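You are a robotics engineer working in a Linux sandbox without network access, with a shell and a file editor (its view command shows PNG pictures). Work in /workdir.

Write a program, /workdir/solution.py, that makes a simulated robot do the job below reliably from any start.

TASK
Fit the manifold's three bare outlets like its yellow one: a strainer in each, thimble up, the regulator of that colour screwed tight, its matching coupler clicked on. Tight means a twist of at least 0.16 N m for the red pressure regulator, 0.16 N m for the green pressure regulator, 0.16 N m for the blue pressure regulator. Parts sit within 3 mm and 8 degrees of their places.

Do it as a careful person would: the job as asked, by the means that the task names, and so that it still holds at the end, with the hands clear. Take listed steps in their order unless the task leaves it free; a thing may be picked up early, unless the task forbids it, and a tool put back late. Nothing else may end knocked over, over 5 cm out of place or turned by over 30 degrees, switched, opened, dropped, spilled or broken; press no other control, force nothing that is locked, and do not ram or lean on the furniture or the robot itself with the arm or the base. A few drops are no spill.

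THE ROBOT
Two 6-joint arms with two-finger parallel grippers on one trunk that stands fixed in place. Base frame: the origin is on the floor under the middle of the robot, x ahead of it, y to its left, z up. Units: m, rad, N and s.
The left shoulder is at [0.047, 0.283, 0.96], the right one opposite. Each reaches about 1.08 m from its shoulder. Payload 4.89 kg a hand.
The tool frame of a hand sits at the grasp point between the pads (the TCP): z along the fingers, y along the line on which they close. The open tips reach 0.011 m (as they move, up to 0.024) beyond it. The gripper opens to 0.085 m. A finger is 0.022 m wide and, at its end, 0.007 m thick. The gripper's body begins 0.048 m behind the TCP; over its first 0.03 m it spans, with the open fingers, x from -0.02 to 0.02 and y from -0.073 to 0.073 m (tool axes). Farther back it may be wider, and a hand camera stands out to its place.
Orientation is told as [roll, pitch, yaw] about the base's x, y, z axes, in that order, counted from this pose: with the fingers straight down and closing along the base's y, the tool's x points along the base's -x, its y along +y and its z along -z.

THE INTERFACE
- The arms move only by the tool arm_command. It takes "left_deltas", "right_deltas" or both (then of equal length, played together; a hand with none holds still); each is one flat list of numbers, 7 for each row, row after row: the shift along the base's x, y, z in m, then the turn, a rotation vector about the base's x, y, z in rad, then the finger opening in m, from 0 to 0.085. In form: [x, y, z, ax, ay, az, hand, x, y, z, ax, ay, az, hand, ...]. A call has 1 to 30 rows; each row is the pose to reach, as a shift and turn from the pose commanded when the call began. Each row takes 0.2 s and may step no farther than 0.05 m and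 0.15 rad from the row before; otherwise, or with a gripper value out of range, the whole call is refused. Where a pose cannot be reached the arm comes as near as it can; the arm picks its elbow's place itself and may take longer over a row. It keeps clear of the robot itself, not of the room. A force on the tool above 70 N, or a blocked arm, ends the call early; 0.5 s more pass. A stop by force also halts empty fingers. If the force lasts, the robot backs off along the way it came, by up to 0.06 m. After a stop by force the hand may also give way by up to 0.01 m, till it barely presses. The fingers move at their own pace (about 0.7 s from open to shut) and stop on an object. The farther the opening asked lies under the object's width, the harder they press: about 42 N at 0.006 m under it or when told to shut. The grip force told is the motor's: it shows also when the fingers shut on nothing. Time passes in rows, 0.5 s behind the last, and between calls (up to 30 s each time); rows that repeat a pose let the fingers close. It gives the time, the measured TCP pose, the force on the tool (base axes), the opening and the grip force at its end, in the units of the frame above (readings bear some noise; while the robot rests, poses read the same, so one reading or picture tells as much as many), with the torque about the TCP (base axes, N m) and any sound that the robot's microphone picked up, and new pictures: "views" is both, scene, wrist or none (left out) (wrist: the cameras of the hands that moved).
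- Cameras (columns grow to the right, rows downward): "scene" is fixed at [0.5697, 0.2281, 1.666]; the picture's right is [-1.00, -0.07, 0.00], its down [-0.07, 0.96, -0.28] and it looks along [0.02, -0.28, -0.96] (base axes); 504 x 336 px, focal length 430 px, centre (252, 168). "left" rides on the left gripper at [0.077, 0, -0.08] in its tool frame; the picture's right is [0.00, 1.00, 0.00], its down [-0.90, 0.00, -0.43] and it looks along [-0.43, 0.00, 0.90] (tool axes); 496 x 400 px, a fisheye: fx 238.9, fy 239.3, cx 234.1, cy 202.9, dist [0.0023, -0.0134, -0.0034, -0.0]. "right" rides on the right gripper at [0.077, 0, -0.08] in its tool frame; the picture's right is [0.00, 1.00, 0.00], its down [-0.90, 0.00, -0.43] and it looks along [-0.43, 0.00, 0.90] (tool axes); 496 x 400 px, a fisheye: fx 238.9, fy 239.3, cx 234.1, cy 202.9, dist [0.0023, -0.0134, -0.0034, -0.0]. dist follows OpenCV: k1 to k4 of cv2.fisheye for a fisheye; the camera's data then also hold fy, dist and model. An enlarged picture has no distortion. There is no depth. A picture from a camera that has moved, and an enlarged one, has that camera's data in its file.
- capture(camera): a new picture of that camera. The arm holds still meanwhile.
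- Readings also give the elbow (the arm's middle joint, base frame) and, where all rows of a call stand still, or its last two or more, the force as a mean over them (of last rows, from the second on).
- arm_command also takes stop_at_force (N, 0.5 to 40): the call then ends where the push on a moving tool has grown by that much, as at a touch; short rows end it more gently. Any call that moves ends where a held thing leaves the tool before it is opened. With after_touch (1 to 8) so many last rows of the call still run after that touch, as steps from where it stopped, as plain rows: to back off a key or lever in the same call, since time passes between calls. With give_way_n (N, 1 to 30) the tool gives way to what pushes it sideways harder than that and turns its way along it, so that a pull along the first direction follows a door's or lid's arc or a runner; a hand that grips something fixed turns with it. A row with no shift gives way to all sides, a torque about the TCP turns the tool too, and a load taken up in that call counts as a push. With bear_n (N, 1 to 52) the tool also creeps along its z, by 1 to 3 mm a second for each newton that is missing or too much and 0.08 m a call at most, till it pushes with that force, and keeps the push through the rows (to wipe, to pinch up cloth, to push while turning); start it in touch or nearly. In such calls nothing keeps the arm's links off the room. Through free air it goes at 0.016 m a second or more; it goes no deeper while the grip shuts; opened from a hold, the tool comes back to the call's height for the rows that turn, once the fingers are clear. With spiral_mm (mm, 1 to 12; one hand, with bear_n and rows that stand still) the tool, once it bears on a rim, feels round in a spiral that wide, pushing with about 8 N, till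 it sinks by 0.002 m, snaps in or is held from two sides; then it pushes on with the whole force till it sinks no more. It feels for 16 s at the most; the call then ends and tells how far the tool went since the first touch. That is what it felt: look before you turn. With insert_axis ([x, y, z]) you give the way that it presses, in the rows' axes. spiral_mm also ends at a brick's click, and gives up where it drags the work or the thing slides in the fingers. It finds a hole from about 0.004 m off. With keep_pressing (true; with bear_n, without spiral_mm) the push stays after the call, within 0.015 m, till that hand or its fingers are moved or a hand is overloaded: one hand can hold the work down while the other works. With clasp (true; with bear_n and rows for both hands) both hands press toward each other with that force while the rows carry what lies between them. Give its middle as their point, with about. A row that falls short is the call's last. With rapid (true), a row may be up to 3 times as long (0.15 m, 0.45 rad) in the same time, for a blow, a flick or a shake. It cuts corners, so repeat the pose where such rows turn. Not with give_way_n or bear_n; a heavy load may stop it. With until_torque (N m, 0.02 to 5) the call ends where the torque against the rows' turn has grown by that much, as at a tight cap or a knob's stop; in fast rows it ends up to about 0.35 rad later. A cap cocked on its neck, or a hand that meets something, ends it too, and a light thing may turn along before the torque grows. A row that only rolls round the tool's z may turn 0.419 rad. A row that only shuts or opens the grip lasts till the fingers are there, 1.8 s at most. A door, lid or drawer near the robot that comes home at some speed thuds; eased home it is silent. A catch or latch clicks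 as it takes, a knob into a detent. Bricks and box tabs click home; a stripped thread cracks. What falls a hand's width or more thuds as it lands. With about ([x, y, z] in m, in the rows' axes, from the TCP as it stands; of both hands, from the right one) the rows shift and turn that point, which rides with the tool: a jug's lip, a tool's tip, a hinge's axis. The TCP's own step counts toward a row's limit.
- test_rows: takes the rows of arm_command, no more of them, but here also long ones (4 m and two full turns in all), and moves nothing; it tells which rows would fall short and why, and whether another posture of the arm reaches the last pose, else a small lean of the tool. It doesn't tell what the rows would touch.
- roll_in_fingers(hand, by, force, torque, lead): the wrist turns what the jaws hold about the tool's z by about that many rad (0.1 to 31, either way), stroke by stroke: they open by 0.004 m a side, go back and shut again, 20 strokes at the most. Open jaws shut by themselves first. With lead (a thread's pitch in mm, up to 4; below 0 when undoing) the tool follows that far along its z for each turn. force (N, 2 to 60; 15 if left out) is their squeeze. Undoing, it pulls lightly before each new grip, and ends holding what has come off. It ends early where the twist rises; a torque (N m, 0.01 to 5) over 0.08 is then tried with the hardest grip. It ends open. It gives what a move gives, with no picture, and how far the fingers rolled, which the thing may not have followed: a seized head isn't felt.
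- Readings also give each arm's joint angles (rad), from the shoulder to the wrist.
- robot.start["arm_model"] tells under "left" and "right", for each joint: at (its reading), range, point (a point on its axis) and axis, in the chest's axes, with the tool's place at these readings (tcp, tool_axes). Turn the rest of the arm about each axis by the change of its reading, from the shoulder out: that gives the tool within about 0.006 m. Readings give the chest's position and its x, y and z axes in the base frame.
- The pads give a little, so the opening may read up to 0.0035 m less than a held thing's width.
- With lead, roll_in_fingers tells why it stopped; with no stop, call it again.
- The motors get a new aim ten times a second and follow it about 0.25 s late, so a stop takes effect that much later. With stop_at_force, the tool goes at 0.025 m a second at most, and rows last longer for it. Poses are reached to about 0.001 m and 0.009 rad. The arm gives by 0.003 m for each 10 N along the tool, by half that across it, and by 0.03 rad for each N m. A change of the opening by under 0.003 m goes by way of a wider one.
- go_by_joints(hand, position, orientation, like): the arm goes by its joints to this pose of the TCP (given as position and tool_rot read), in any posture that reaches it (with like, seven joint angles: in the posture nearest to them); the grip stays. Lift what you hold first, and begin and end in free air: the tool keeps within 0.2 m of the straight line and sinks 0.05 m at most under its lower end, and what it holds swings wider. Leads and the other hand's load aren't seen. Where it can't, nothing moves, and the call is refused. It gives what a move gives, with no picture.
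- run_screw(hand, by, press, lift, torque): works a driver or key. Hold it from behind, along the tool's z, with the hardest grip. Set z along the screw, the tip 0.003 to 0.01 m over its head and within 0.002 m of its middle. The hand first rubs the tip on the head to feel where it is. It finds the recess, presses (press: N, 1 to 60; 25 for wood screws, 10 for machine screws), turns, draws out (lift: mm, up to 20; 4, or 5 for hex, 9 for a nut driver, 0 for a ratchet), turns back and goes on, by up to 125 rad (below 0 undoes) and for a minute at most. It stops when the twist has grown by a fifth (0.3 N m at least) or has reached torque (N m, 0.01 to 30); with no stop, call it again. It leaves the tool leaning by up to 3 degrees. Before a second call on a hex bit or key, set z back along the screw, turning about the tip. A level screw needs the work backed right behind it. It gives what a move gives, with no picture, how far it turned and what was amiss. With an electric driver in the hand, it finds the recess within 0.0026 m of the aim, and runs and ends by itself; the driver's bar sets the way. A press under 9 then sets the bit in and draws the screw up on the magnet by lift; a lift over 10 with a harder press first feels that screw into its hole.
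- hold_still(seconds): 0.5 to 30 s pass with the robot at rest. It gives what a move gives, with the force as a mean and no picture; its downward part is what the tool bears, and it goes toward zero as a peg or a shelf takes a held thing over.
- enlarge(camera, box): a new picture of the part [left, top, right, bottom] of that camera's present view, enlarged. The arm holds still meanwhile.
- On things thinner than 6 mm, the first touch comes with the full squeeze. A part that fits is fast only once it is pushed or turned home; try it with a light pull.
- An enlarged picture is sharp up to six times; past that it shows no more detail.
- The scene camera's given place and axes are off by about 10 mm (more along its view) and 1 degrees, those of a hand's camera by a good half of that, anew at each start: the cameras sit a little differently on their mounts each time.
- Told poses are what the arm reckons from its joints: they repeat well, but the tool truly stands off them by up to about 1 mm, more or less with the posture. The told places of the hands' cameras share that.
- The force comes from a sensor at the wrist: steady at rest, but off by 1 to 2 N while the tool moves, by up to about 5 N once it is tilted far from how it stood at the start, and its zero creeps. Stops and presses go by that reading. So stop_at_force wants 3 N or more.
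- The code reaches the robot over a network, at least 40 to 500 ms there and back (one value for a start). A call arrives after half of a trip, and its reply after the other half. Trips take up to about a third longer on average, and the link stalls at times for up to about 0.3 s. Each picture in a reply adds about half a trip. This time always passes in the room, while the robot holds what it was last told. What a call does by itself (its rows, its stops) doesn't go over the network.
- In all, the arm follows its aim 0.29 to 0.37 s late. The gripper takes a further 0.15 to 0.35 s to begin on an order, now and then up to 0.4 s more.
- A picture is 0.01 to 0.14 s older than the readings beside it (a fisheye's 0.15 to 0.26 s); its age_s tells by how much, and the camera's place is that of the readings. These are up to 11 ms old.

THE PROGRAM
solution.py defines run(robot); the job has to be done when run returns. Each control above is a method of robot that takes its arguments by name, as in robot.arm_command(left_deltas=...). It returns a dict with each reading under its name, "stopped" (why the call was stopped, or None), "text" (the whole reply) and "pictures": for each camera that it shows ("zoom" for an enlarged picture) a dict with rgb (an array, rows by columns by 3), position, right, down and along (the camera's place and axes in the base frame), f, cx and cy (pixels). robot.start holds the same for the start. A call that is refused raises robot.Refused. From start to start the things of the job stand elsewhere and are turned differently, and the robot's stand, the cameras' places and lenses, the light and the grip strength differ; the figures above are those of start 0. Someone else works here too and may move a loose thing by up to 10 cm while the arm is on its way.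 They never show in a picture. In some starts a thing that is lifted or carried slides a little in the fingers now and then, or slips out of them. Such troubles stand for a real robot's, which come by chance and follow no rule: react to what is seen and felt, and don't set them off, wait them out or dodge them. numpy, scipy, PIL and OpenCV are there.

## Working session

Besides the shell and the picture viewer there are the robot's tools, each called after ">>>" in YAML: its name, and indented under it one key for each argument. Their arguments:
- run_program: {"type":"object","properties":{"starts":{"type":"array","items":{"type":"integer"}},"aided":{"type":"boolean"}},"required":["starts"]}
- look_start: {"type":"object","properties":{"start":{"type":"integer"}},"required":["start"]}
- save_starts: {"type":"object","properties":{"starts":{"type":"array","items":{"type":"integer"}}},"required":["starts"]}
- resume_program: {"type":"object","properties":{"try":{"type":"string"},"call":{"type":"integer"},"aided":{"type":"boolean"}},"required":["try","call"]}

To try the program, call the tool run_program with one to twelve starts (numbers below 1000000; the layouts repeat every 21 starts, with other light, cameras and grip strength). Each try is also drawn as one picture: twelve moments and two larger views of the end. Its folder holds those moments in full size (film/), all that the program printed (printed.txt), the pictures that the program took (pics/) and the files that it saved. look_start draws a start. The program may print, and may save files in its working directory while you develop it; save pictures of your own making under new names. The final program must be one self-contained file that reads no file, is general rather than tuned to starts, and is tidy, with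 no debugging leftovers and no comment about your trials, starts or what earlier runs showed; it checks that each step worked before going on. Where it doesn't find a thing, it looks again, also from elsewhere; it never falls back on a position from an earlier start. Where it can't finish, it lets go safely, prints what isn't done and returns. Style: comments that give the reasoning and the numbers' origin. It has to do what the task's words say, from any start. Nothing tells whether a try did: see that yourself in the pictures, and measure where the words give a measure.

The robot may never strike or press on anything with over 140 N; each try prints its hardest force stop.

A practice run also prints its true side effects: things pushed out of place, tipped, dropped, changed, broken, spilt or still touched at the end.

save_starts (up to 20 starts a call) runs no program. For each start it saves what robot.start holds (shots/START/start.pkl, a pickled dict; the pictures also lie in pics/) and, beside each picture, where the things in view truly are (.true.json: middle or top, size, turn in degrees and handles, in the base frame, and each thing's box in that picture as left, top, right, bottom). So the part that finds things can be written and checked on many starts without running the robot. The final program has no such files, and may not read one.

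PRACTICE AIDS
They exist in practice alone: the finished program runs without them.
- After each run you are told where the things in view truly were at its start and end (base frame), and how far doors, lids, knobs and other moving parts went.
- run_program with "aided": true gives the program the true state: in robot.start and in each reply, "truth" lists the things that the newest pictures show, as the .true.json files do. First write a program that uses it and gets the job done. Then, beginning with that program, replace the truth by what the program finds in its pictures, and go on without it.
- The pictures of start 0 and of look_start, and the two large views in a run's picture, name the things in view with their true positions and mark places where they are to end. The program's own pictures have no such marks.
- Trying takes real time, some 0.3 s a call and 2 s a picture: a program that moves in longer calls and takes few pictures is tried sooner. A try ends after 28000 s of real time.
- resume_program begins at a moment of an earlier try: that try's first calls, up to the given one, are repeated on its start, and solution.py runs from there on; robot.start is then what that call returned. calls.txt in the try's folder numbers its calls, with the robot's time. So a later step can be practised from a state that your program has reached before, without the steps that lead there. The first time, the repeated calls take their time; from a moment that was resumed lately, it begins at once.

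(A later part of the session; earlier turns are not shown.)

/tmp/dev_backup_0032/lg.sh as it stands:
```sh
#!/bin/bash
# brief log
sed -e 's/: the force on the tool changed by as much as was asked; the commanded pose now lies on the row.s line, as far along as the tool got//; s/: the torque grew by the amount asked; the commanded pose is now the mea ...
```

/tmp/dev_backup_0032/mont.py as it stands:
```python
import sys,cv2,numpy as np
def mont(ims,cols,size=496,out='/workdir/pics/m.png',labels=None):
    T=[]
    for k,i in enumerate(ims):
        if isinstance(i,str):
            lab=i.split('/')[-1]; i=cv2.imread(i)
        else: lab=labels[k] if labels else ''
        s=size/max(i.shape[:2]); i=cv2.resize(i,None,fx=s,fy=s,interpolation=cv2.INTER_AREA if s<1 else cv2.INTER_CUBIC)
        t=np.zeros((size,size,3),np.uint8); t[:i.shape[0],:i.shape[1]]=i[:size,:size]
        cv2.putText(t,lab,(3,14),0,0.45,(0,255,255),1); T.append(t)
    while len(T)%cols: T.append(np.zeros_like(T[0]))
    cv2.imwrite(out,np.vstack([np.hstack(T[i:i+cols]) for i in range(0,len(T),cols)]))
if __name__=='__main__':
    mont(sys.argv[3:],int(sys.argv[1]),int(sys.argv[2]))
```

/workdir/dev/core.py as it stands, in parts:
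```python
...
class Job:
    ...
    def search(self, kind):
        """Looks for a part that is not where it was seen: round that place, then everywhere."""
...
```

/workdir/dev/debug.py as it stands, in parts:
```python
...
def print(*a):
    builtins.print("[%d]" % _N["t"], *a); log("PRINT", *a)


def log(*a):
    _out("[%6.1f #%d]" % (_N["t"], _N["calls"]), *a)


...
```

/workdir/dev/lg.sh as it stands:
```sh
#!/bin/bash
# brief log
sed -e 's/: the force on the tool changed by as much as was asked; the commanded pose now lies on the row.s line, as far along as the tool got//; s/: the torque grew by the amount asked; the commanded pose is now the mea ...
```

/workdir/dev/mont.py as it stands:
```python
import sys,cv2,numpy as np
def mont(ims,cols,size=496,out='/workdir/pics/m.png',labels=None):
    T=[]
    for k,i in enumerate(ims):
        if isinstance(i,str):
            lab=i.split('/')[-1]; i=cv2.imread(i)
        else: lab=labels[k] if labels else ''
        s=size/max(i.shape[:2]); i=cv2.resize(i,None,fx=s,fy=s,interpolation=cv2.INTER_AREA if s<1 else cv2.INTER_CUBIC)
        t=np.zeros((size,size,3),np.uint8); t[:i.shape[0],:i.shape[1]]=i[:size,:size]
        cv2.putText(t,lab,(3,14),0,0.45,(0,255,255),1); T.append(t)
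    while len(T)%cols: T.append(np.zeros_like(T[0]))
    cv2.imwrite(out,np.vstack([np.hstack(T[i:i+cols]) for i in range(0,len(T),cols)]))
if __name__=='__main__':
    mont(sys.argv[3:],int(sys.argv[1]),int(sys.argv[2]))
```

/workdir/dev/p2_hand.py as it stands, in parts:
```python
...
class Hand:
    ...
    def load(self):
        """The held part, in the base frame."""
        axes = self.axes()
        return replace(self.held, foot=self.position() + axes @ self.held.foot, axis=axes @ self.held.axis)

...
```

View /workdir/pics/m.png

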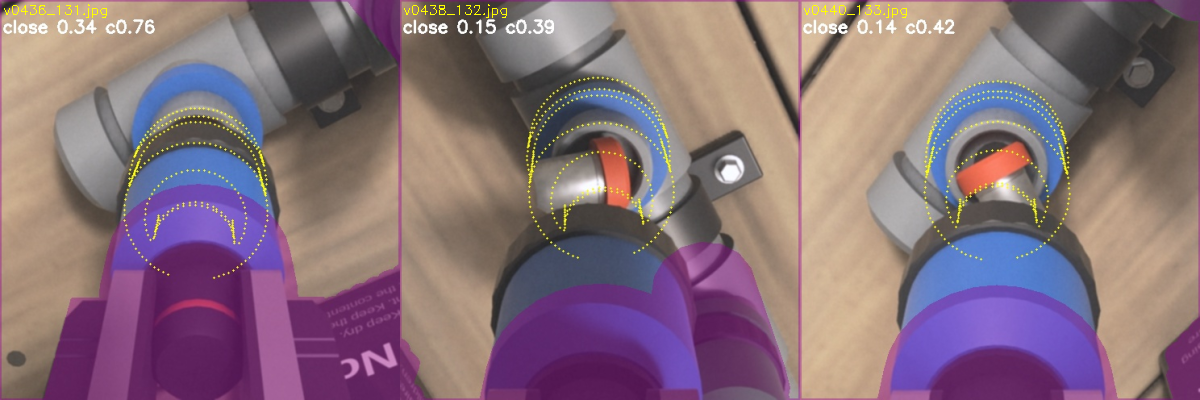

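```bash
cd /workdir; dev/lg.sh 030_start73 | grep -v " cal pic\|exam pic\|^left_\|^chest\|TROUBLE\|look left\|look right" | awk -F'[][ ]+' '{t=$2+0; if ($0 ~ /^\[/) on=(t>=100 && t<=330); if (on) print}' | grep -v "right_\(force\|wrist\|finger\|elbow\|position\|tool\)" | cut -c1-560 | head -90
```

```text
[ 106.8 #62]    close pic 62 red strainer [782.5 123.7 721.5] ax s0.85 c0.93 d[-0.1  0.1 -0. ]
[ 117.3 #64]     {'saf': 6} -> None [0.7831, 0.1243, 0.7533] F [0.27, -0.09, 0.64] T [0.0, 0.06, 0.03] w 0.024
[ 119.5 #65]    held [ 0.0582  0.     32.2296] [ 0.005 -0.    -1.   ] w 0.0131 37.7
[ 119.5 #65] == insert ['left', 'red', -0.52]
[ 123.3 #66]     {} -> stopped in row 14: the held thing left the tool; the commanded pose is now the measured one ['heard: thud'] [0.7749, -0.0747, 0.9141] F [0.4, -0.4, 0.1] T [0.07, 0.04, 0.02] w 0.0
[ 123.3 #66] GO FAILED from Pose(position=array([0.7827, 0.1242, 0.7537]), yaw=0.00, tilt=-0.00) goals (Pose(position=array([0.7827, 0.1242, 0.9239]), yaw=0.00, tilt=-0.00), Pose(position=array([ 0.7749, -0.0744,  0.9239]), yaw=-0.52, tilt=-0.00), Pose(position=array([ 0.7749, -0.0744,  0.8507]), yaw=-0.52, tilt=-0.00)) now Pose(position=array([ 0.7745, -0.0748,  0.9145]), yaw=-0.53, tilt=-0.00) time_s: 123.3
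right_width: 0.0851
right_joint angles: [-0.431, -0.298, 0.0, 1.93, 1.634, 1.564, -0.431]
left joints allow a turn about the tool's z of: [2.967, -3.142]
heard: thud
stopped in row 14: the held thing left the tool; the commanded pose is now the measured one
[ 123.3 #66] PRINT Setting the strainer on the red outlet: the part slipped out of the fingers.
[ 123.3 #66] == recover
[ 125.5 #67] == review ['strainer', 'red']
[ 127.5 #69]    close pic 69 red strainer [775.5 -75.3 783.4] ax[0.03 0.05 1.  ] s0.17 c0.40 d[ 0.8 -1.   0. ]
[ 131.9 #71]    close pic 71 red strainer [775.1 -74.1 783.4] ax[-0.04 -0.09  0.99] s0.20 c0.45 d[0.4 0.2 0. ]
[ 137.5 #73]    close pic 73 red strainer [774.3 -72.9 783.4] ax[ 0.   -0.03  1.  ] s0.26 c0.45 d[-0.4  1.4  0. ]
[ 137.5 #73] == clear_outlet ['red']
[ 144.8 #75]     {'saf': 6} -> None [0.7752, -0.0742, 0.8135] F [0.29, 0.33, 1.02] T [-0.07, 0.04, 0.02] w 0.0499
[ 147.3 #76] PRINT The strainer for the red outlet: no strainer stands on the outlet.
[ 147.3 #76] == recover
[ 149.5 #77] === FIT red strainer [ 855.  -303.7  721.5] ax s0.68 -> green right cost 1.1 h8 tilt 0.10 aside 0 yaws -0.00 -0.00
[ 155.8 #78] == pick ['red strainer [ 855.  -303.7  721.5] ax s0.68', 'right cost 1.1 h8 tilt 0.10 aside 0 yaws -0.00 -0.00']
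[ 160.5 #81]    close pic 81 red strainer [ 854.7 -303.4  721.5] ax s0.78 c0.93 d[-0.3  0.4  0. ]
[ 168.7 #83]     {'saf': 6} -> None [0.8525, -0.3034, 0.7546] F [-0.4, -0.62, 0.44] T [0.1, -0.07, 0.02] w 0.0243
[ 171.1 #84]    held [ 1.4176  0.     33.1286] [-0.1058  0.     -0.9944] w 0.0131 38.3
[ 171.1 #84] == insert ['right', 'green', -0.00]
[ 174.6 #85] == check_load ['right']
[ 174.6 #86]    held [ 1.4176  0.     33.1286] [-0.1058  0.     -0.9944] w 0.0131
[ 174.6 #87]    close pic 87 green outlet [ 774.5 -146.2  788.1] ax s0.88 c0.94 d[-0.1  0.1 -0.4]
[ 184.8 #91]    settled [-0.2755 -0.0681  0.4    -2.9831  0.0091  3.0215]
[ 186.9 #92]     {'saf': 6} -> stopped in row 5 [0.7721, -0.1459, 0.8162] F [0.5, -0.6, 0.9] T [0.11, -0.03, 0.02] w 0.0131
[ 186.9 #92]    let go at red strainer [ 774.2 -145.8  783.1] ax s0.68 F [ 0.5 -0.6  0.9]
[ 189.1 #93] == review ['strainer', 'green']
[ 191.2 #95]    close pic 95 red strainer [ 773.9 -146.2  783.4] ax[0.03 0.   1.  ] s0.76 c0.88 d[-0.7  0.1  0. ]
[ 191.2 #95] === FIT red strainer [ 818.4 -224.9  721.5] ax s0.71 -> red right cost 1.5 h8 tilt 0.00 aside 0 yaws -0.00 -0.53
[ 191.2 #95] == pick ['red strainer [ 818.4 -224.9  721.5] ax s0.71', 'right cost 1.5 h8 tilt 0.00 aside 0 yaws -0.00 -0.53']
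[ 194.9 #98]    close pic 98 red strainer [ 818.8 -224.2  721.5] ax s0.76 c0.84 d[0.4 0.7 0. ]
[ 203.0 #100]     {'saf': 6} -> None [0.8187, -0.2242, 0.7528] F [-0.39, -0.53, 0.02] T [0.06, -0.08, 0.0] w 0.0237
[ 205.5 #101]    held [-0.124   0.     31.3925] [-0. -0. -1.] w 0.0131 37.5
[ 205.5 #101] == insert ['right', 'red', -0.52]
[ 209.1 #102] == check_load ['right']
[ 209.1 #103]    held [-0.1238  0.     31.4859] [-0. -0. -1.] w 0.0131
[ 209.1 #104]    close pic 104 red outlet [774.8 -74.3 788.2] ax s0.87 c0.93 d[ 0.   0.  -0.3]
[ 217.2 #107]    settled [ 0.1557  0.2985  0.0932 -5.3304  0.7676 -3.2548]
[ 219.3 #108]     {'saf': 6} -> stopped in row 5 [0.7749, -0.0742, 0.8146] F [-0.4, -0.3, 0.4] T [0.06, -0.04, 0.0] w 0.0131
[ 219.3 #108]    let go at red strainer [775.  -74.1 783.1] ax s0.84 F [-0.4 -0.3  0.4]
[ 221.4 #109] == review ['strainer', 'red']
[ 224.2 #111]    close pic 111 red strainer [774.3 -73.9 783.4] ax[ 0.02 -0.01  1.  ] s0.79 c0.92 d[-0.4  0.4  0. ]
[ 224.2 #111] == search [(<<run_path>.Shape object at 0x7f12008b46e0>, 'red')]
[ 228.2 #116] PRINT relay red strainer [827.1   4.1 731.9] ax[-0.75  0.64 -0.18] s0.56
[ 228.2 #116] == relay ['red strainer [827.1   4.1 731.9] ax[-0.75  0.64 -0.18] s0.56']
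[ 228.2 #116] == pick ['red strainer [827.1   4.1 731.9] ax[-0.75  0.64 -0.18] s0.56', 'right cost 12.4 h11 tilt -0.10 aside 0 yaws -0.44 -0.44']
[ 236.9 #119]    close pic 119 red strainer [827.1   4.7 731.9] ax[-0.75  0.64 -0.18] s0.71 c0.95 d[ 0.   0.6 -0. ]
[ 245.4 #121]     {'saf': 6} -> None [0.821, 0.0103, 0.7498] F [0.46, -0.24, -0.08] T [0.06, 0.05, 0.0] w 0.0336
[ 247.8 #122]    held [-9.9931  0.     17.0214] [0.9609 0.     0.2768] w 0.0184 37.7
[ 247.8 #122] == put_down ['right']
[ 247.8 #122]    free spot tilt -0.10 (array([0.685 , 0.0899, 0.7215]), -0.00)
[ 255.4 #124]     {'saf': 4} -> stopped in row 7 [0.6768, 0.0894, 0.7479] F [-0.4, -0.4, 1.1] T [0.04, -0.07, -0.01] w 0.0184
[ 255.4 #124]    let go at red strainer [685.   89.4 729.9] ax[-0.98  0.   -0.18] s0.56 F [-0.4 -0.4  1.1]
[ 260.3 #131] PRINT relay red strainer [900.2 237.  732.6] ax[ 0.47 -0.81 -0.36] s0.52
[ 260.3 #131] == relay ['red strainer [900.2 237.  732.6] ax[ 0.47 -0.81 -0.36] s0.52']
[ 260.3 #131] PRINT The strainer for the blue outlet: there is no room to get at it.
[ 260.3 #131] == recover
[ 269.3 #132] PRINT relay red strainer [687.3  88.  732. ] ax[-0.98 -0.01 -0.2 ] s0.59
[ 269.3 #132] == relay ['red strainer [687.3  88.  732. ] ax[-0.98 -0.01 -0.2 ] s0.59']
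[ 269.3 #132] == pick ['red strainer [687.3  88.  732. ] ax[-0.98 -0.01 -0.2 ] s0.59', 'right cost 0.0 h20 tilt 0.10 aside 0 yaws 0.01 0.01']
[ 271.5 #135]    close pic 135 red strainer [687.2  87.8 732. ] ax[-0.98 -0.01 -0.2 ] s0.67 c0.94 d[-0.1 -0.2 -0. ]
[ 280.2 #137]     {'saf': 6} -> None [0.6648, 0.088, 0.7478] F [-0.17, -0.73, 0.01] T [0.19, -0.02, 0.02] w 0.0237
[ 282.4 #138]    held [-20.6901  -0.      18.0486] [0.9947 0.     0.1025] w 0.0131 38.2
[ 282.4 #138] == put_down ['right']
[ 282.4 #138]    free spot tilt -1.10 (array([0.665 , 0.0899, 0.7215]), 2.09)
[ 287.0 #139] GO FAILED from Pose(position=array([0.6648, 0.088 , 0.7479]), yaw=0.00, tilt=0.10) goals (Pose(position=array([0.6648, 0.088 , 0.831 ]), yaw=0.00, tilt=0.10), Pose(position=array([0.6617, 0.0957, 0.831 ]), yaw=2.09, tilt=np.float64(-1.1)), Pose(position=array([0.6617, 0.0957, 0.7733]), yaw=2.09, tilt=np.float64(-1.1))) now Pose(position=array([0.6613, 0.0897, 0.8301]), yaw=1.16, tilt=-0.56) time_s: 287.0
right_width: 0.0128
right_joint angles: [0.62, 1.408, 0.0, 0.024, 0.939, 1.854, -0.48]
right hand out of reach, approached as far as the arm can: row 15 (row 15: joint 3 at its end (1 is at the shoulder); short by 0.003 m and 0.14 rad)
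right joints allow a turn about the tool's z of: [3.491, -2.443]
[ 287.0 #139] PRINT The strainer for the blue outlet: the right hand did not get there (out of reach).
[ 287.0 #139] == recover
[ 287.0 #139] == put_down ['right']
[ 287.0 #139]    free spot tilt -1.10 (array([0.665 , 0.0899, 0.7215]), 2.09)
[ 288.8 #140] GO FAILED from Pose(position=array([0.6613, 0.0897, 0.8301]), yaw=1.16, tilt=-0.56) goals (Pose(position=array([0.6617, 0.0957, 0.831 ]), yaw=2.09, tilt=np.float64(-1.1)), Pose(position=array([0.6617, 0.0957, 0.7733]), yaw=2.09, tilt=np.float64(-1.1))) now Pose(position=array([0.6601, 0.089 , 0.8302]), yaw=1.22, tilt=-0.59) time_s: 288.8
right_width: 0.0128
right_joint angles: [0.63, 1.414, 0.0, 0.021, 0.93, 1.894, -0.511]
right hand out of reach, approached as far as the arm can: row 1 (row 1: joint 3 at its end (1 is at the shoulder); short by 0.002 m and 0.07 rad)
right joints allow a turn about the tool's z of: [3.491, -2.443]
[ 288.8 #140] PRINT Putting a part down: the right hand did not get there (out of reach).
[ 288.8 #140] == put_down ['right']
[ 288.8 #140]    free spot tilt -1.10 (array([0.665 , 0.0899, 0.7215]), 2.09)
[ 290.5 #141] GO FAILED from Pose(position=array([0.6601, 0.089 , 0.8302]), yaw=1.22, tilt=-0.59) goals (Pose(position=array([0.6617, 0.0957, 0.831 ]), yaw=2.09, tilt=np.float64(-1.1)), Pose(position=array([0.6617, 0.0957, 0.7733]), yaw=2.09, tilt=np.float64(-1.1))) now Pose(position=array([0.6588, 0.0879, 0.8299]), yaw=1.28, tilt=-0.62) time_s: 290.5
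```

```bash
cd /workdir; python3 - <<'E'
import re,glob,numpy as np
rows=[]
for f in sorted(glob.glob('runs/0[23]*/log.txt')):
    L=open(f).readlines()
    for i,l in enumerate(L):
        m=re.search(r"== pick \['(\w+) (\w+) \[([^\]]*)\] ax\[([^\]]*)\] s([\d.]+)",l)
        if m and abs(float(m[4].split()[2]))<0.9:
            for k in L[i+1:i+14]:
                c=re.search(r"close pic \d+ .* s([\d.]+) c([\d.]+)",k)
                if c: 
                    nxt=[x for x in L[i+1:i+20] if 'held' in x or 'TROUBLE' in x][:1]
                    rows.append((m[2],float(m[5]),float(c[1]),float(c[2]),m[4].split()[2],f.split('/')[1],nxt[0].split(']',1)[1][:50].strip() if nxt else '')); break
                if 'TROUBLE' in k: break
for s in ('strainer','regulator','coupler'):
    a=sorted([r for r in rows if r[0]==s],key=lambda r:r[2]); print(s,len(a),np.percentile([r[2] for r in a],[0,10,50,100]))
    for r in a[:5]: print('   ',r)
E
cd runs/030_start73; python3 /workdir/dev/mont.py 3 400 $(grep -o "exam pic [0-9]* red strainer \[900" log.txt | awk '{printf "v%04d_* ", $3}') ../030_start62/$(cd ../030_start62; ls v09*.jpg v06* 2>/dev/null | head -1)
```

```text
strainer 30 [0.46  0.519 0.65  0.78 ]
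    ('strainer', 0.52, 0.46, 0.97, '-0.16', '030_start61', 'held [-0.1781 11.     19.7954] [ 0. -1.  0.] w')
    ('strainer', 0.65, 0.49, 0.95, '-0.22', '030_start62', 'held [ 0.0357 11.     19.7483] [ 0. -1.  0.] w')
    ('strainer', 0.57, 0.51, 0.94, '-0.21', '024_start6', 'held [ 0.3395 11.     20.2522] [ 0. -1.  0.] w')
    ('strainer', 0.58, 0.52, 0.8, '-0.1', '023_start16', 'held [-20.7793  -0.      20.0371] [1.     0.')
    ('strainer', 0.73, 0.53, 0.94, '-0.17', '024_start16', 'held [-6.4383 11.     21.308 ] [ 0. -1.  0.] w')
regulator 23 [0.07  0.526 0.69  0.77 ]
    ('regulator', 0.72, 0.07, 0.51, '-0.05', '029_start61', '')
    ('regulator', 0.72, 0.16, 0.84, '-0.05', '029_start61', '')
    ('regulator', 0.6, 0.52, 0.97, '-0.03', '030_start70', 'held [-25.335  -0.     29.004] [ 0.9485  0.')
    ('regulator', 0.58, 0.55, 0.95, '-0.03', '030_start73', 'held [-0.57   32.25   23.6548] [-0. -1.  0.] w')
    ('regulator', 0.64, 0.63, 0.94, '-0.05', '030_start73', 'held [-25.9198   0.      28.4436] [ 0.9565  0.')
coupler 19 [0.33  0.408 0.61  0.78 ]
    ('coupler', 0.46, 0.33, 0.93, '-0.21', '024_start6', 'held [14.4568 -0.     16.926 ] [-0.9783  0.')
    ('coupler', 0.68, 0.4, 0.96, '-0.19', '024_start8', 'TROUBLE in pick the fingers did not close on the')
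    ('coupler', 0.48, 0.41, 0.94, '-0.23', '024_start8', 'held [ -1.6982 -24.35    20.3258] [0. 1. 0.] w')
    ('coupler', 0.65, 0.46, 0.94, '-0.28', '029_start64', 'held [-15.5516  -0.      23.072 ] [ 0.9857  0.')
    ('coupler', 0.68, 0.54, 0.95, '-0.2', '024_start8', 'TROUBLE in pick the fingers did not close on the')
```

```bash
cd /workdir; dev/lg.sh 030_start62 | grep -v " cal pic\|^left_\|^right_\|^chest\|TROUBLE" | awk -F'[][ ]+' '{t=$2+0; if (t>=900 && t<=1130) print}' | cut -c1-250 | head -60
```

```text
[ 901.3 #466]     {} -> None ['heard: thud'] [0.5736, 0.0537, 0.9306] F [0.2, 0.4, -0.2] T [-0.08, 0.07, -0.02] w 0.0175
[ 901.3 #466] PRINT DROP green coupler [0.574 0.054 0.931]
[ 903.7 #467] GO FAILED from Pose(position=array([0.6511, 0.1422, 0.7794]), yaw=-0.26, tilt=0.00) goals (Pose(position=array([0.6511, 0.1422, 0.9209]), yaw=-0.26, tilt=0.00), Pose(position=array([0.5739, 0.0541, 0.9307]), yaw=-0.00, tilt=0.00)) now P
[ 903.7 #467] PRINT Setting the coupler on the green outlet: the part slipped out of the fingers.
[ 903.7 #467] == recover
[ 905.7 #468] == review ['coupler', 'green']
[ 907.4 #470]    close pic 470 green coupler [566.7  54.2 830.3] ax[ 0.06 -0.01  1.  ] s0.15 c0.59 d[-7.3  0.1  0. ]
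[ 910.4 #472]    close pic 472 green coupler [568.3  50.3 830.3] ax[0.04 0.05 1.  ] s0.21 c0.62 d[-5.7 -3.8  0. ]
[ 915.5 #474]    close pic 474 green coupler [573.5  60.8 830.3] ax[-0.02 -0.05  1.  ] s0.26 c0.62 d[-0.5  6.7  0. ]
[ 915.5 #474] PRINT The coupler for the green outlet: no coupler stands on the outlet.
[ 915.5 #474] == recover
[ 918.1 #475] == search [(<<run_path>.Shape object at 0x7f2dd5f15090>, 'green')]
[ 921.7 #479]    exam pic 479 green regulator [395.7 123.1 720. ] ax s0.00 c0.00 d[0. 0. 0.] | green coupler [383.2 131.3 720. ] ax s0.00 c0.00 d[0. 0. 0.] | green regulator [376.8 121.6 738.2] ax[ 0.96 -0.26 -0.06] s0.00 c0.00 d[0. 0. 0.]
[ 921.7 #480]    exam pic 480 green regulator [447.7 188.3 720. ] ax s0.00 c0.00 d[0. 0. 0.] | green coupler [442.2 185.  720. ] ax s0.00 c0.00 d[0. 0. 0.] | green coupler [461.9 172.6 734. ] ax[-1.  0.  0.] s0.00 c0.00 d[0. 0. 0.]
[ 921.7 #481]    exam pic 481 green regulator [497.4 199.7 720. ] ax s0.00 c0.00 d[0. 0. 0.] | green coupler [493. 208. 720.] ax s0.00 c0.01 d[0. 0. 0.] | green coupler [496.6 184.3 734. ] ax[1. 0. 0.] s0.00 c0.00 d[0. 0. 0.]
[ 921.7 #482]    exam pic 482 green regulator [384.8 162.6 720. ] ax s0.00 c0.00 d[0. 0. 0.] | green coupler [370.4 109.7 720. ] ax s0.00 c0.00 d[0. 0. 0.] | green coupler [397.1 161.8 734. ] ax[-1.  0.  0.] s0.00 c0.00 d[0. 0. 0.]
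[ 921.7 #483]    exam pic 483 green regulator [499.3 200.2 720. ] ax s0.00 c0.03 d[0. 0. 0.] | green coupler [498.7 214.3 720. ] ax s0.00 c0.03 d[0. 0. 0.] | green coupler [494.1 183.2 738.2] ax[ 0.97  0.   -0.23] s0.00 c0.02 d[0. 0. 0.]
[ 921.7 #484]    exam pic 484 green coupler [443.1 194.4 737.4] ax[ 0.99 -0.06 -0.15] s0.10 c0.43 d[ 1.   0.3 -0.8] | green coupler [461.8 199.7 732.5] ax[-0.99 -0.    0.15] s0.09 c0.40 d[-0.8  4.8 -1.5] | green coupler [443.1 199.5 734.7] ax[ 1.   -
[ 921.7 #484] look left 
[ 921.7 #486]    exam pic 486 green coupler [664.1 148.3 738.3] ax[ 0.85  0.47 -0.23] s0.47 c0.90 d[ 0.2 -0.1  0. ] | green coupler [665.1 149.1 733.6] ax[0.88 0.47 0.04] s0.44 c0.91 d[ 1.4  0.8 -0.5] | green coupler [664.9 149.3 733.2] ax[0.92 0.37 
[ 921.7 #486] look left 
[ 933.9 #489] look left 
[ 933.9 #491]    exam pic 491 green coupler [667.2 158.6 734.4] ax[ 0.54 -0.84 -0.04] s0.36 c0.92 d[ 0.1 -0.5  0.4] | green regulator [630.6 143.4 740.6] ax[ 0.97  0.21 -0.14] s0.32 c0.92 d[-2.3  0.9  2.4] | green coupler [678.  141.7 733.8] ax[-0.53
[ 933.9 #491] look left 
[ 944.7 #495] look right 
[ 944.7 #496] look right 
[ 952.9 #501]    exam pic 501 green coupler [405.8 317.5 720. ] ax s0.00 c0.26 d[0. 0. 0.] | green regulator [411.9 325.5 720. ] ax s0.00 c0.19 d[0. 0. 0.] | green coupler [406.4 358.5 738.2] ax[ 0.94 -0.25 -0.23] s0.00 c0.21 d[0. 0. 0.]
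[ 952.9 #501] look left 
[ 952.9 #503]    exam pic 503 green coupler [659.8 145.  739.2] ax[ 0.02  0.95 -0.32] s0.25 c0.84 d[-1.6 -2.1  1. ] | green coupler [663.8 148.8 737.8] ax[-0.23  0.95 -0.19] s0.25 c0.85 d[-1.1  0.2 -0.4] | green coupler [662.6 149.4 733.7] ax[-0.22  
[ 952.9 #504]    exam pic 504 red strainer [792.7 404.4 730.6] ax[ 0.18 -0.96 -0.22] s0.26 c0.62 d[9.2 2.9 0.1] | red strainer [782.9 391.5 731. ] ax[-0.25  0.91 -0.34] s0.23 c0.56 d[1.6 0.1 0.5] | red strainer [781.3 392.5 730.6] ax[-0.52  0.83 -0.2
[ 952.9 #505]    exam pic 505 red strainer [784.4 322.8 731. ] ax[-0.89  0.31 -0.34] s0.19 c0.55 d[1.5 0.3 0.5] | red strainer [784.5 322.4 731.1] ax[-0.82  0.43 -0.37] s0.18 c0.56 d[ 2.  -0.   0.6] | red strainer [791.3 328.6 731.1] ax[-0.44  0.82 -
[ 952.9 #505] look left 
[ 966.4 #510]    exam pic 510 blue coupler [ 352.3 -415.8  734.1] ax[-0.69  0.72 -0.01] s0.26 c0.77 d[  4.1 -10.2   0.1] | blue coupler [ 338.7 -405.5  735.4] ax[-0.04  0.99 -0.13] s0.23 c0.74 d[-0.2 -1.6  1.4] | blue coupler [ 340.2 -415.   738.9] a
[ 966.4 #510] look right 
[ 966.4 #511] look right 
[ 975.4 #516]    exam pic 516 green coupler [370.  507.4 740.1] ax[ 0.91 -0.01 -0.41] s0.11 c0.67 d[-2.7  7.   1.9] | green coupler [361.8 498.9 720. ] ax s0.08 c0.60 d[-3.5  5.3 -0. ] | green coupler [392.3 510.  732.9] ax[-0.99  0.    0.1 ] s0.07 c
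[ 975.4 #517]    exam pic 517 green coupler [396.9 461.1 738.4] ax[ 0.97 -0.01 -0.24] s0.16 c0.66 d[0.9 0.3 0.2] | green coupler [416.2 462.8 731.7] ax[-0.97  0.01  0.22] s0.14 c0.64 d[ 1.8  1.2 -2.3] | green coupler [397.3 461.1 735.1] ax[ 0.99  0.0
[ 975.4 #518]    exam pic 518 green coupler [584.4 607.  737.8] ax[ 0.09  0.98 -0.18] s0.16 c0.80 d[ 1.   1.9 -0.5] | green coupler [596.7 611.5 739.5] ax[-0.92  0.16 -0.35] s0.14 c0.77 d[0.8 3.9 1.3] | green coupler [584.2 611.2 738.5] ax[ 0.11  0.9
[ 975.4 #519]    exam pic 519 green coupler [506.4 522.6 738.6] ax[ 0.45  0.85 -0.26] s0.13 c0.69 d[ 0.7 -0.3  0.4] | green coupler [497.9 498.1 734.8] ax[ 0.68 -0.72 -0.07] s0.12 c0.70 d[-5.1 -6.   0.8] | green coupler [496.3 488.7 738.4] ax[ 0.84  
[ 975.4 #520]    exam pic 520 green regulator [428.3 430.3 720. ] ax s0.00 c0.12 d[0. 0. 0.] | green coupler [426.6 426.7 720. ] ax s0.00 c0.14 d[0. 0. 0.] | green coupler [421.8 452.2 738.2] ax[ 0.97  0.   -0.23] s0.00 c0.12 d[0. 0. 0.]
[ 975.4 #521]    exam pic 521 green coupler [410.2 380.  738.5] ax[-0.09 -0.96 -0.25] s0.05 c0.77 d[ 2.8 -0.8  0.3] | green regulator [381.6 368.7 741. ] ax[ 0.99  0.01 -0.16] s0.04 c0.75 d[-0.2 -2.1  2.8] | green coupler [416.7 375.2 738.2] ax[-0.89
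[ 975.4 #522]    exam pic 522 green coupler [496.7 499.7 738.8] ax[-0.81 -0.51 -0.28] s0.07 c0.67 d[4.7 3.6 0.5] | green coupler [494.1 493.4 738.4] ax[-0.93 -0.27 -0.24] s0.06 c0.67 d[ 1.  -0.2  0.2] | green coupler [494.4 488.1 738.9] ax[-0.52  0.8
[ 975.4 #523]    exam pic 523 green coupler [596.7 535.1 739. ] ax[-0.95  0.01 -0.3 ] s0.07 c0.67 d[1.5 5.1 0.8] | green coupler [593.9 536.  737. ] ax[-0.98  0.17 -0.11] s0.06 c0.66 d[-1.8  8.5 -1.2] | green coupler [578.8 538.1 730.9] ax[0.95 0.09 
[ 975.4 #524]    exam pic 524 green coupler [630.5 583.8 720. ] ax s0.09 c0.57 d[ 0.6 -0.3  0. ] | green coupler [587.7 566.7 738.5] ax[ 0.22  0.94 -0.25] s0.09 c0.74 d[-2.6 -1.5  0.3] | green coupler [578.6 576.1 733.3] ax[ 1.   -0.03  0.07] s0.08 c
[ 975.4 #525]    exam pic 525 green coupler [507.4 598.8 738. ] ax[ 0.03  0.98 -0.21] s0.20 c0.75 d[-0.8  0.6 -0.2] | green coupler [507.7 601.  734.4] ax[ 0.02  1.   -0.03] s0.18 c0.73 d[-0.4  0.9  0.3] | green coupler [514.9 598.4 738. ] ax[-0.44  
[ 975.4 #526]    exam pic 526 green coupler [581.  632.6 730.4] ax[ 0.94 -0.02  0.35] s0.12 c0.70 d[ 3.8 -2.3 -3.7] | green coupler [584.7 623.8 738. ] ax[ 0.1   0.97 -0.2 ] s0.08 c0.76 d[ 0.4  2.4 -0.3] | green coupler [584.2 621.8 739. ] ax[ 0.13  
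[ 975.4 #527]    exam pic 527 green coupler [598.5 630.2 739.7] ax[-0.93 -0.01 -0.36] s0.09 c0.49 d[ 0.8 -0.7  1.4] | green coupler [584.5 619.7 738.3] ax[ 0.09  0.97 -0.23] s0.07 c0.43 d[-2.1  0.9  0.1] | green coupler [584.6 620.1 738.3] ax[ 0.09  
[ 975.4 #528]    exam pic 528 green regulator [478.3 501.3 720. ] ax s0.00 c0.06 d[0. 0. 0.] | green coupler [478.3 485.1 720. ] ax s0.00 c0.11 d[0. 0. 0.] | green coupler [432.7 518.6 734. ] ax[ 0.97 -0.26  0.  ] s0.00 c0.14 d[0. 0. 0.]
[ 975.4 #528] look left 
[ 975.4 #530]    exam pic 530 red strainer [648.5 478.2 730. ] ax[ 0.99  0.1  -0.06] s0.20 c0.54 d[-5.7 -4.4 -0.5] | red strainer [646.4 486.7 730.4] ax[ 0.98 -0.15 -0.16] s0.18 c0.55 d[-7.8  3.3 -0.2] | red strainer [647.1 486.2 730. ] ax[ 0.98  0.1
[ 975.4 #531]    exam pic 531 green coupler [490.7 483.  737.3] ax[ 0.99  0.04 -0.14] s0.11 c0.74 d[-1.8 -0.3 -1. ] | green coupler [491.3 487.2 739. ] ax[ 0.82  0.48 -0.3 ] s0.08 c0.72 d[-0.8 -0.3  0.8] | green coupler [492.9 479.5 738. ] ax[ 0.93  
[ 975.4 #532]    exam pic 532 green coupler [595.6 575.6 738.5] ax[-0.96 -0.07 -0.26] s0.12 c0.71 d[-0.4  9.2  0.3] | green coupler [595.6 573.3 739.1] ax[-0.94 -0.13 -0.31] s0.10 c0.70 d[1.1 4.5 0.9] | green coupler [594.2 567.6 734.5] ax[-1.   -0.0
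[ 975.4 #533]    exam pic 533 red strainer [779.7 385.9 730.9] ax[-0.38 -0.87 -0.3 ] s0.27 c0.64 d[0.1 2.4 0.4] | red strainer [780.4 385.1 730.6] ax[-0.3  -0.93 -0.22] s0.24 c0.60 d[-0.3 -0.   0.1] | red strainer [790.1 403.3 731. ] ax[-0.2   0.93 -
[ 975.4 #534]    exam pic 534 green coupler [502.  502.9 732.8] ax[ 0.99 -0.01  0.12] s0.15 c0.72 d[ 0.2  0.1 -1.3] | green coupler [497.2 502.  739.5] ax[ 0.75 -0.56 -0.35] s0.11 c0.70 d[-7.9 -8.2  1.2] | green coupler [504.  488.5 739.2] ax[ 0.25  
[ 975.4 #535]    exam pic 535 green coupler [663.2 558.9 738.7] ax[-0.69 -0.67 -0.27] s0.12 c0.50 d[ 0.4 -0.6  0.5] | green coupler [664.2 559.8 733.7] ax[-0.84 -0.55  0.03] s0.11 c0.54 d[-0.5  0.6 -0.3] | green regulator [628.2 535.5 739.9] ax[ 0.85
[ 975.4 #536]    exam pic 536 green coupler [499.1 471.8 734.6] ax[ 0.99 -0.    0.11] s0.14 c0.77 d[ 3.4 -0.9 -3.6] | green coupler [518.1 482.9 737.7] ax[-0.98  0.   -0.18] s0.13 c0.76 d[ 1.9 -0.6 -0.5] | green coupler [495.9 468.4 740. ] ax[ 0.87  
[ 975.4 #537]    exam pic 537 green coupler [596.3 551.8 738.5] ax[-0.97 -0.04 -0.25] s0.13 c0.77 d[0.1 6.9 0.3] | green coupler [597.5 547.4 740. ] ax[-0.92 -0.02 -0.39] s0.10 c0.76 d[2.7 0.  1.7] | green coupler [596.5 548.2 738.6] ax[-0.96  0.01 -
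[ 975.4 #537] look left 
[1020.0 #540] look left 
[1020.0 #542]    exam pic 542 green coupler [661.6 145.6 734. ] ax[0.79 0.62 0.  ] s0.40 c0.85 d[ 1.1  1.3 -0. ] | green coupler [661.2 145.5 734.3] ax[ 0.8   0.6  -0.02] s0.40 c0.86 d[ 2.4 -1.   0.3] | green coupler [674.2 152.8 739.4] ax[-0.83 -0.4
```

View /workdir/pics/m.png

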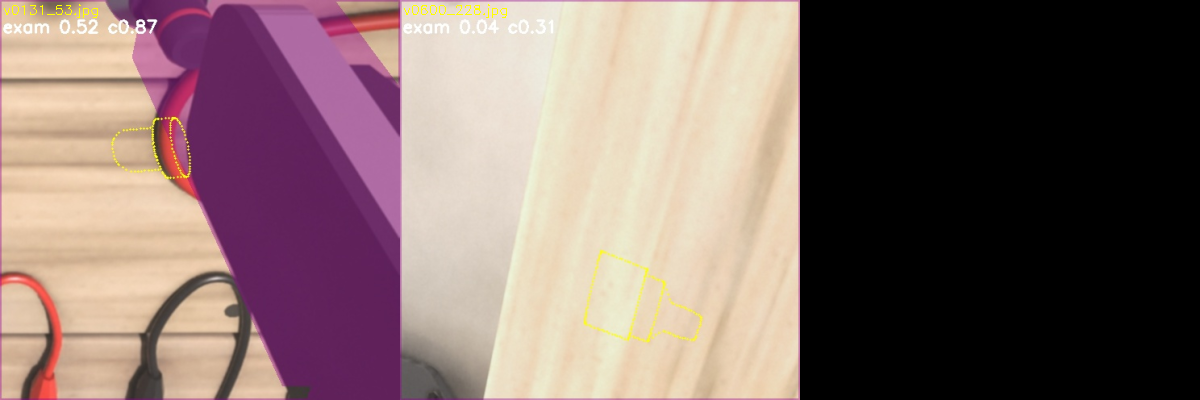

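```bash
cd /workdir; python3 - <<'E'
import re,glob,numpy as np
# best lying-strainer hypotheses of each examination, by distance behind the pipe
import pickle
out=[]
for f in sorted(glob.glob('runs/0[23]*/log.txt')):
    try: st=pickle.load(open(f[:-7]+'state.pkl','rb'))
    except Exception: continue
    for l in open(f):
        m=re.search(r"exam pic (\d+) (\w+) (\w+) \[([^\]]*)\] ax(\[[^\]]*\])? s([\d.]+) c([\d.]+)",l)
        if m and float(m[6])>0.38 and f>'runs/027':
            p=np.array(m[4].split(),float)/1000-st['middle']
            if p[0]>0.1: out.append((f.split('/')[1],m[1],m[2],m[3],p[:2].round(2).tolist(),m[5],m[6],m[7]))
for o in out: print(o)
E
```

```text
('027_start41', '209', 'red', 'strainer', [0.21, 0.31], '[-0.27  0.94 -0.21]', '0.42', '0.65')
('028_start52', '109', 'red', 'strainer', [0.12, 0.34], '[ 0.15  0.96 -0.23]', '0.46', '0.72')
('028_start54', '34', 'green', 'coupler', [0.15, -0.18], None, '0.81', '0.96')
('028_start54', '36', 'blue', 'coupler', [0.11, -0.13], None, '0.70', '0.87')
('029_start61', '99', 'red', 'strainer', [0.12, -0.2], None, '0.79', '0.94')
('029_start61', '111', 'red', 'strainer', [0.12, -0.2], None, '0.77', '0.94')
('029_start61', '128', 'red', 'strainer', [0.12, -0.2], None, '0.78', '0.94')
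('029_start61', '145', 'red', 'strainer', [0.12, -0.2], None, '0.78', '0.94')
('029_start61', '162', 'red', 'strainer', [0.12, -0.2], None, '0.79', '0.94')
('029_start63', '292', 'red', 'strainer', [0.1, 0.36], '[-0.31 -0.88 -0.37]', '0.40', '0.77')
('030_start62', '555', 'red', 'strainer', [0.15, 0.36], '[ 0.85 -0.47 -0.24]', '0.39', '0.76')
('030_start63', '391', 'red', 'strainer', [0.15, 0.36], '[ 0.86 -0.46 -0.22]', '0.40', '0.76')
('030_start67', '367', 'green', 'coupler', [0.11, 0.05], '[-0.03  1.   -0.02]', '0.80', '0.94')
('030_start67', '398', 'green', 'coupler', [0.11, 0.05], '[-0.03  1.   -0.02]', '0.78', '0.94')
('030_start67', '439', 'green', 'coupler', [0.11, 0.05], '[-0.05  1.   -0.03]', '0.76', '0.93')
('030_start67', '479', 'green', 'coupler', [0.11, 0.05], '[-0.05  1.   -0.02]', '0.77', '0.93')
('030_start67', '572', 'red', 'strainer', [0.1, 0.36], '[-0.29 -0.89 -0.36]', '0.41', '0.77')
('030_start72', '344', 'red', 'strainer', [0.1, 0.36], '[-0.31 -0.87 -0.38]', '0.42', '0.77')
('030_start72', '391', 'red', 'strainer', [0.16, 0.37], '[-0.93  0.27 -0.26]', '0.39', '0.74')
('030_start72', '431', 'red', 'strainer', [0.1, 0.36], '[-0.33 -0.87 -0.37]', '0.40', '0.77')
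('030_start73', '131', 'red', 'strainer', [0.13, 0.35], '[ 0.47 -0.81 -0.36]', '0.52', '0.87')
('030_start73', '216', 'red', 'strainer', [0.1, 0.36], '[-0.31 -0.87 -0.38]', '0.42', '0.77')
('030_start73', '249', 'red', 'strainer', [0.14, 0.35], '[-0.73  0.66 -0.15]', '0.45', '0.80')
```

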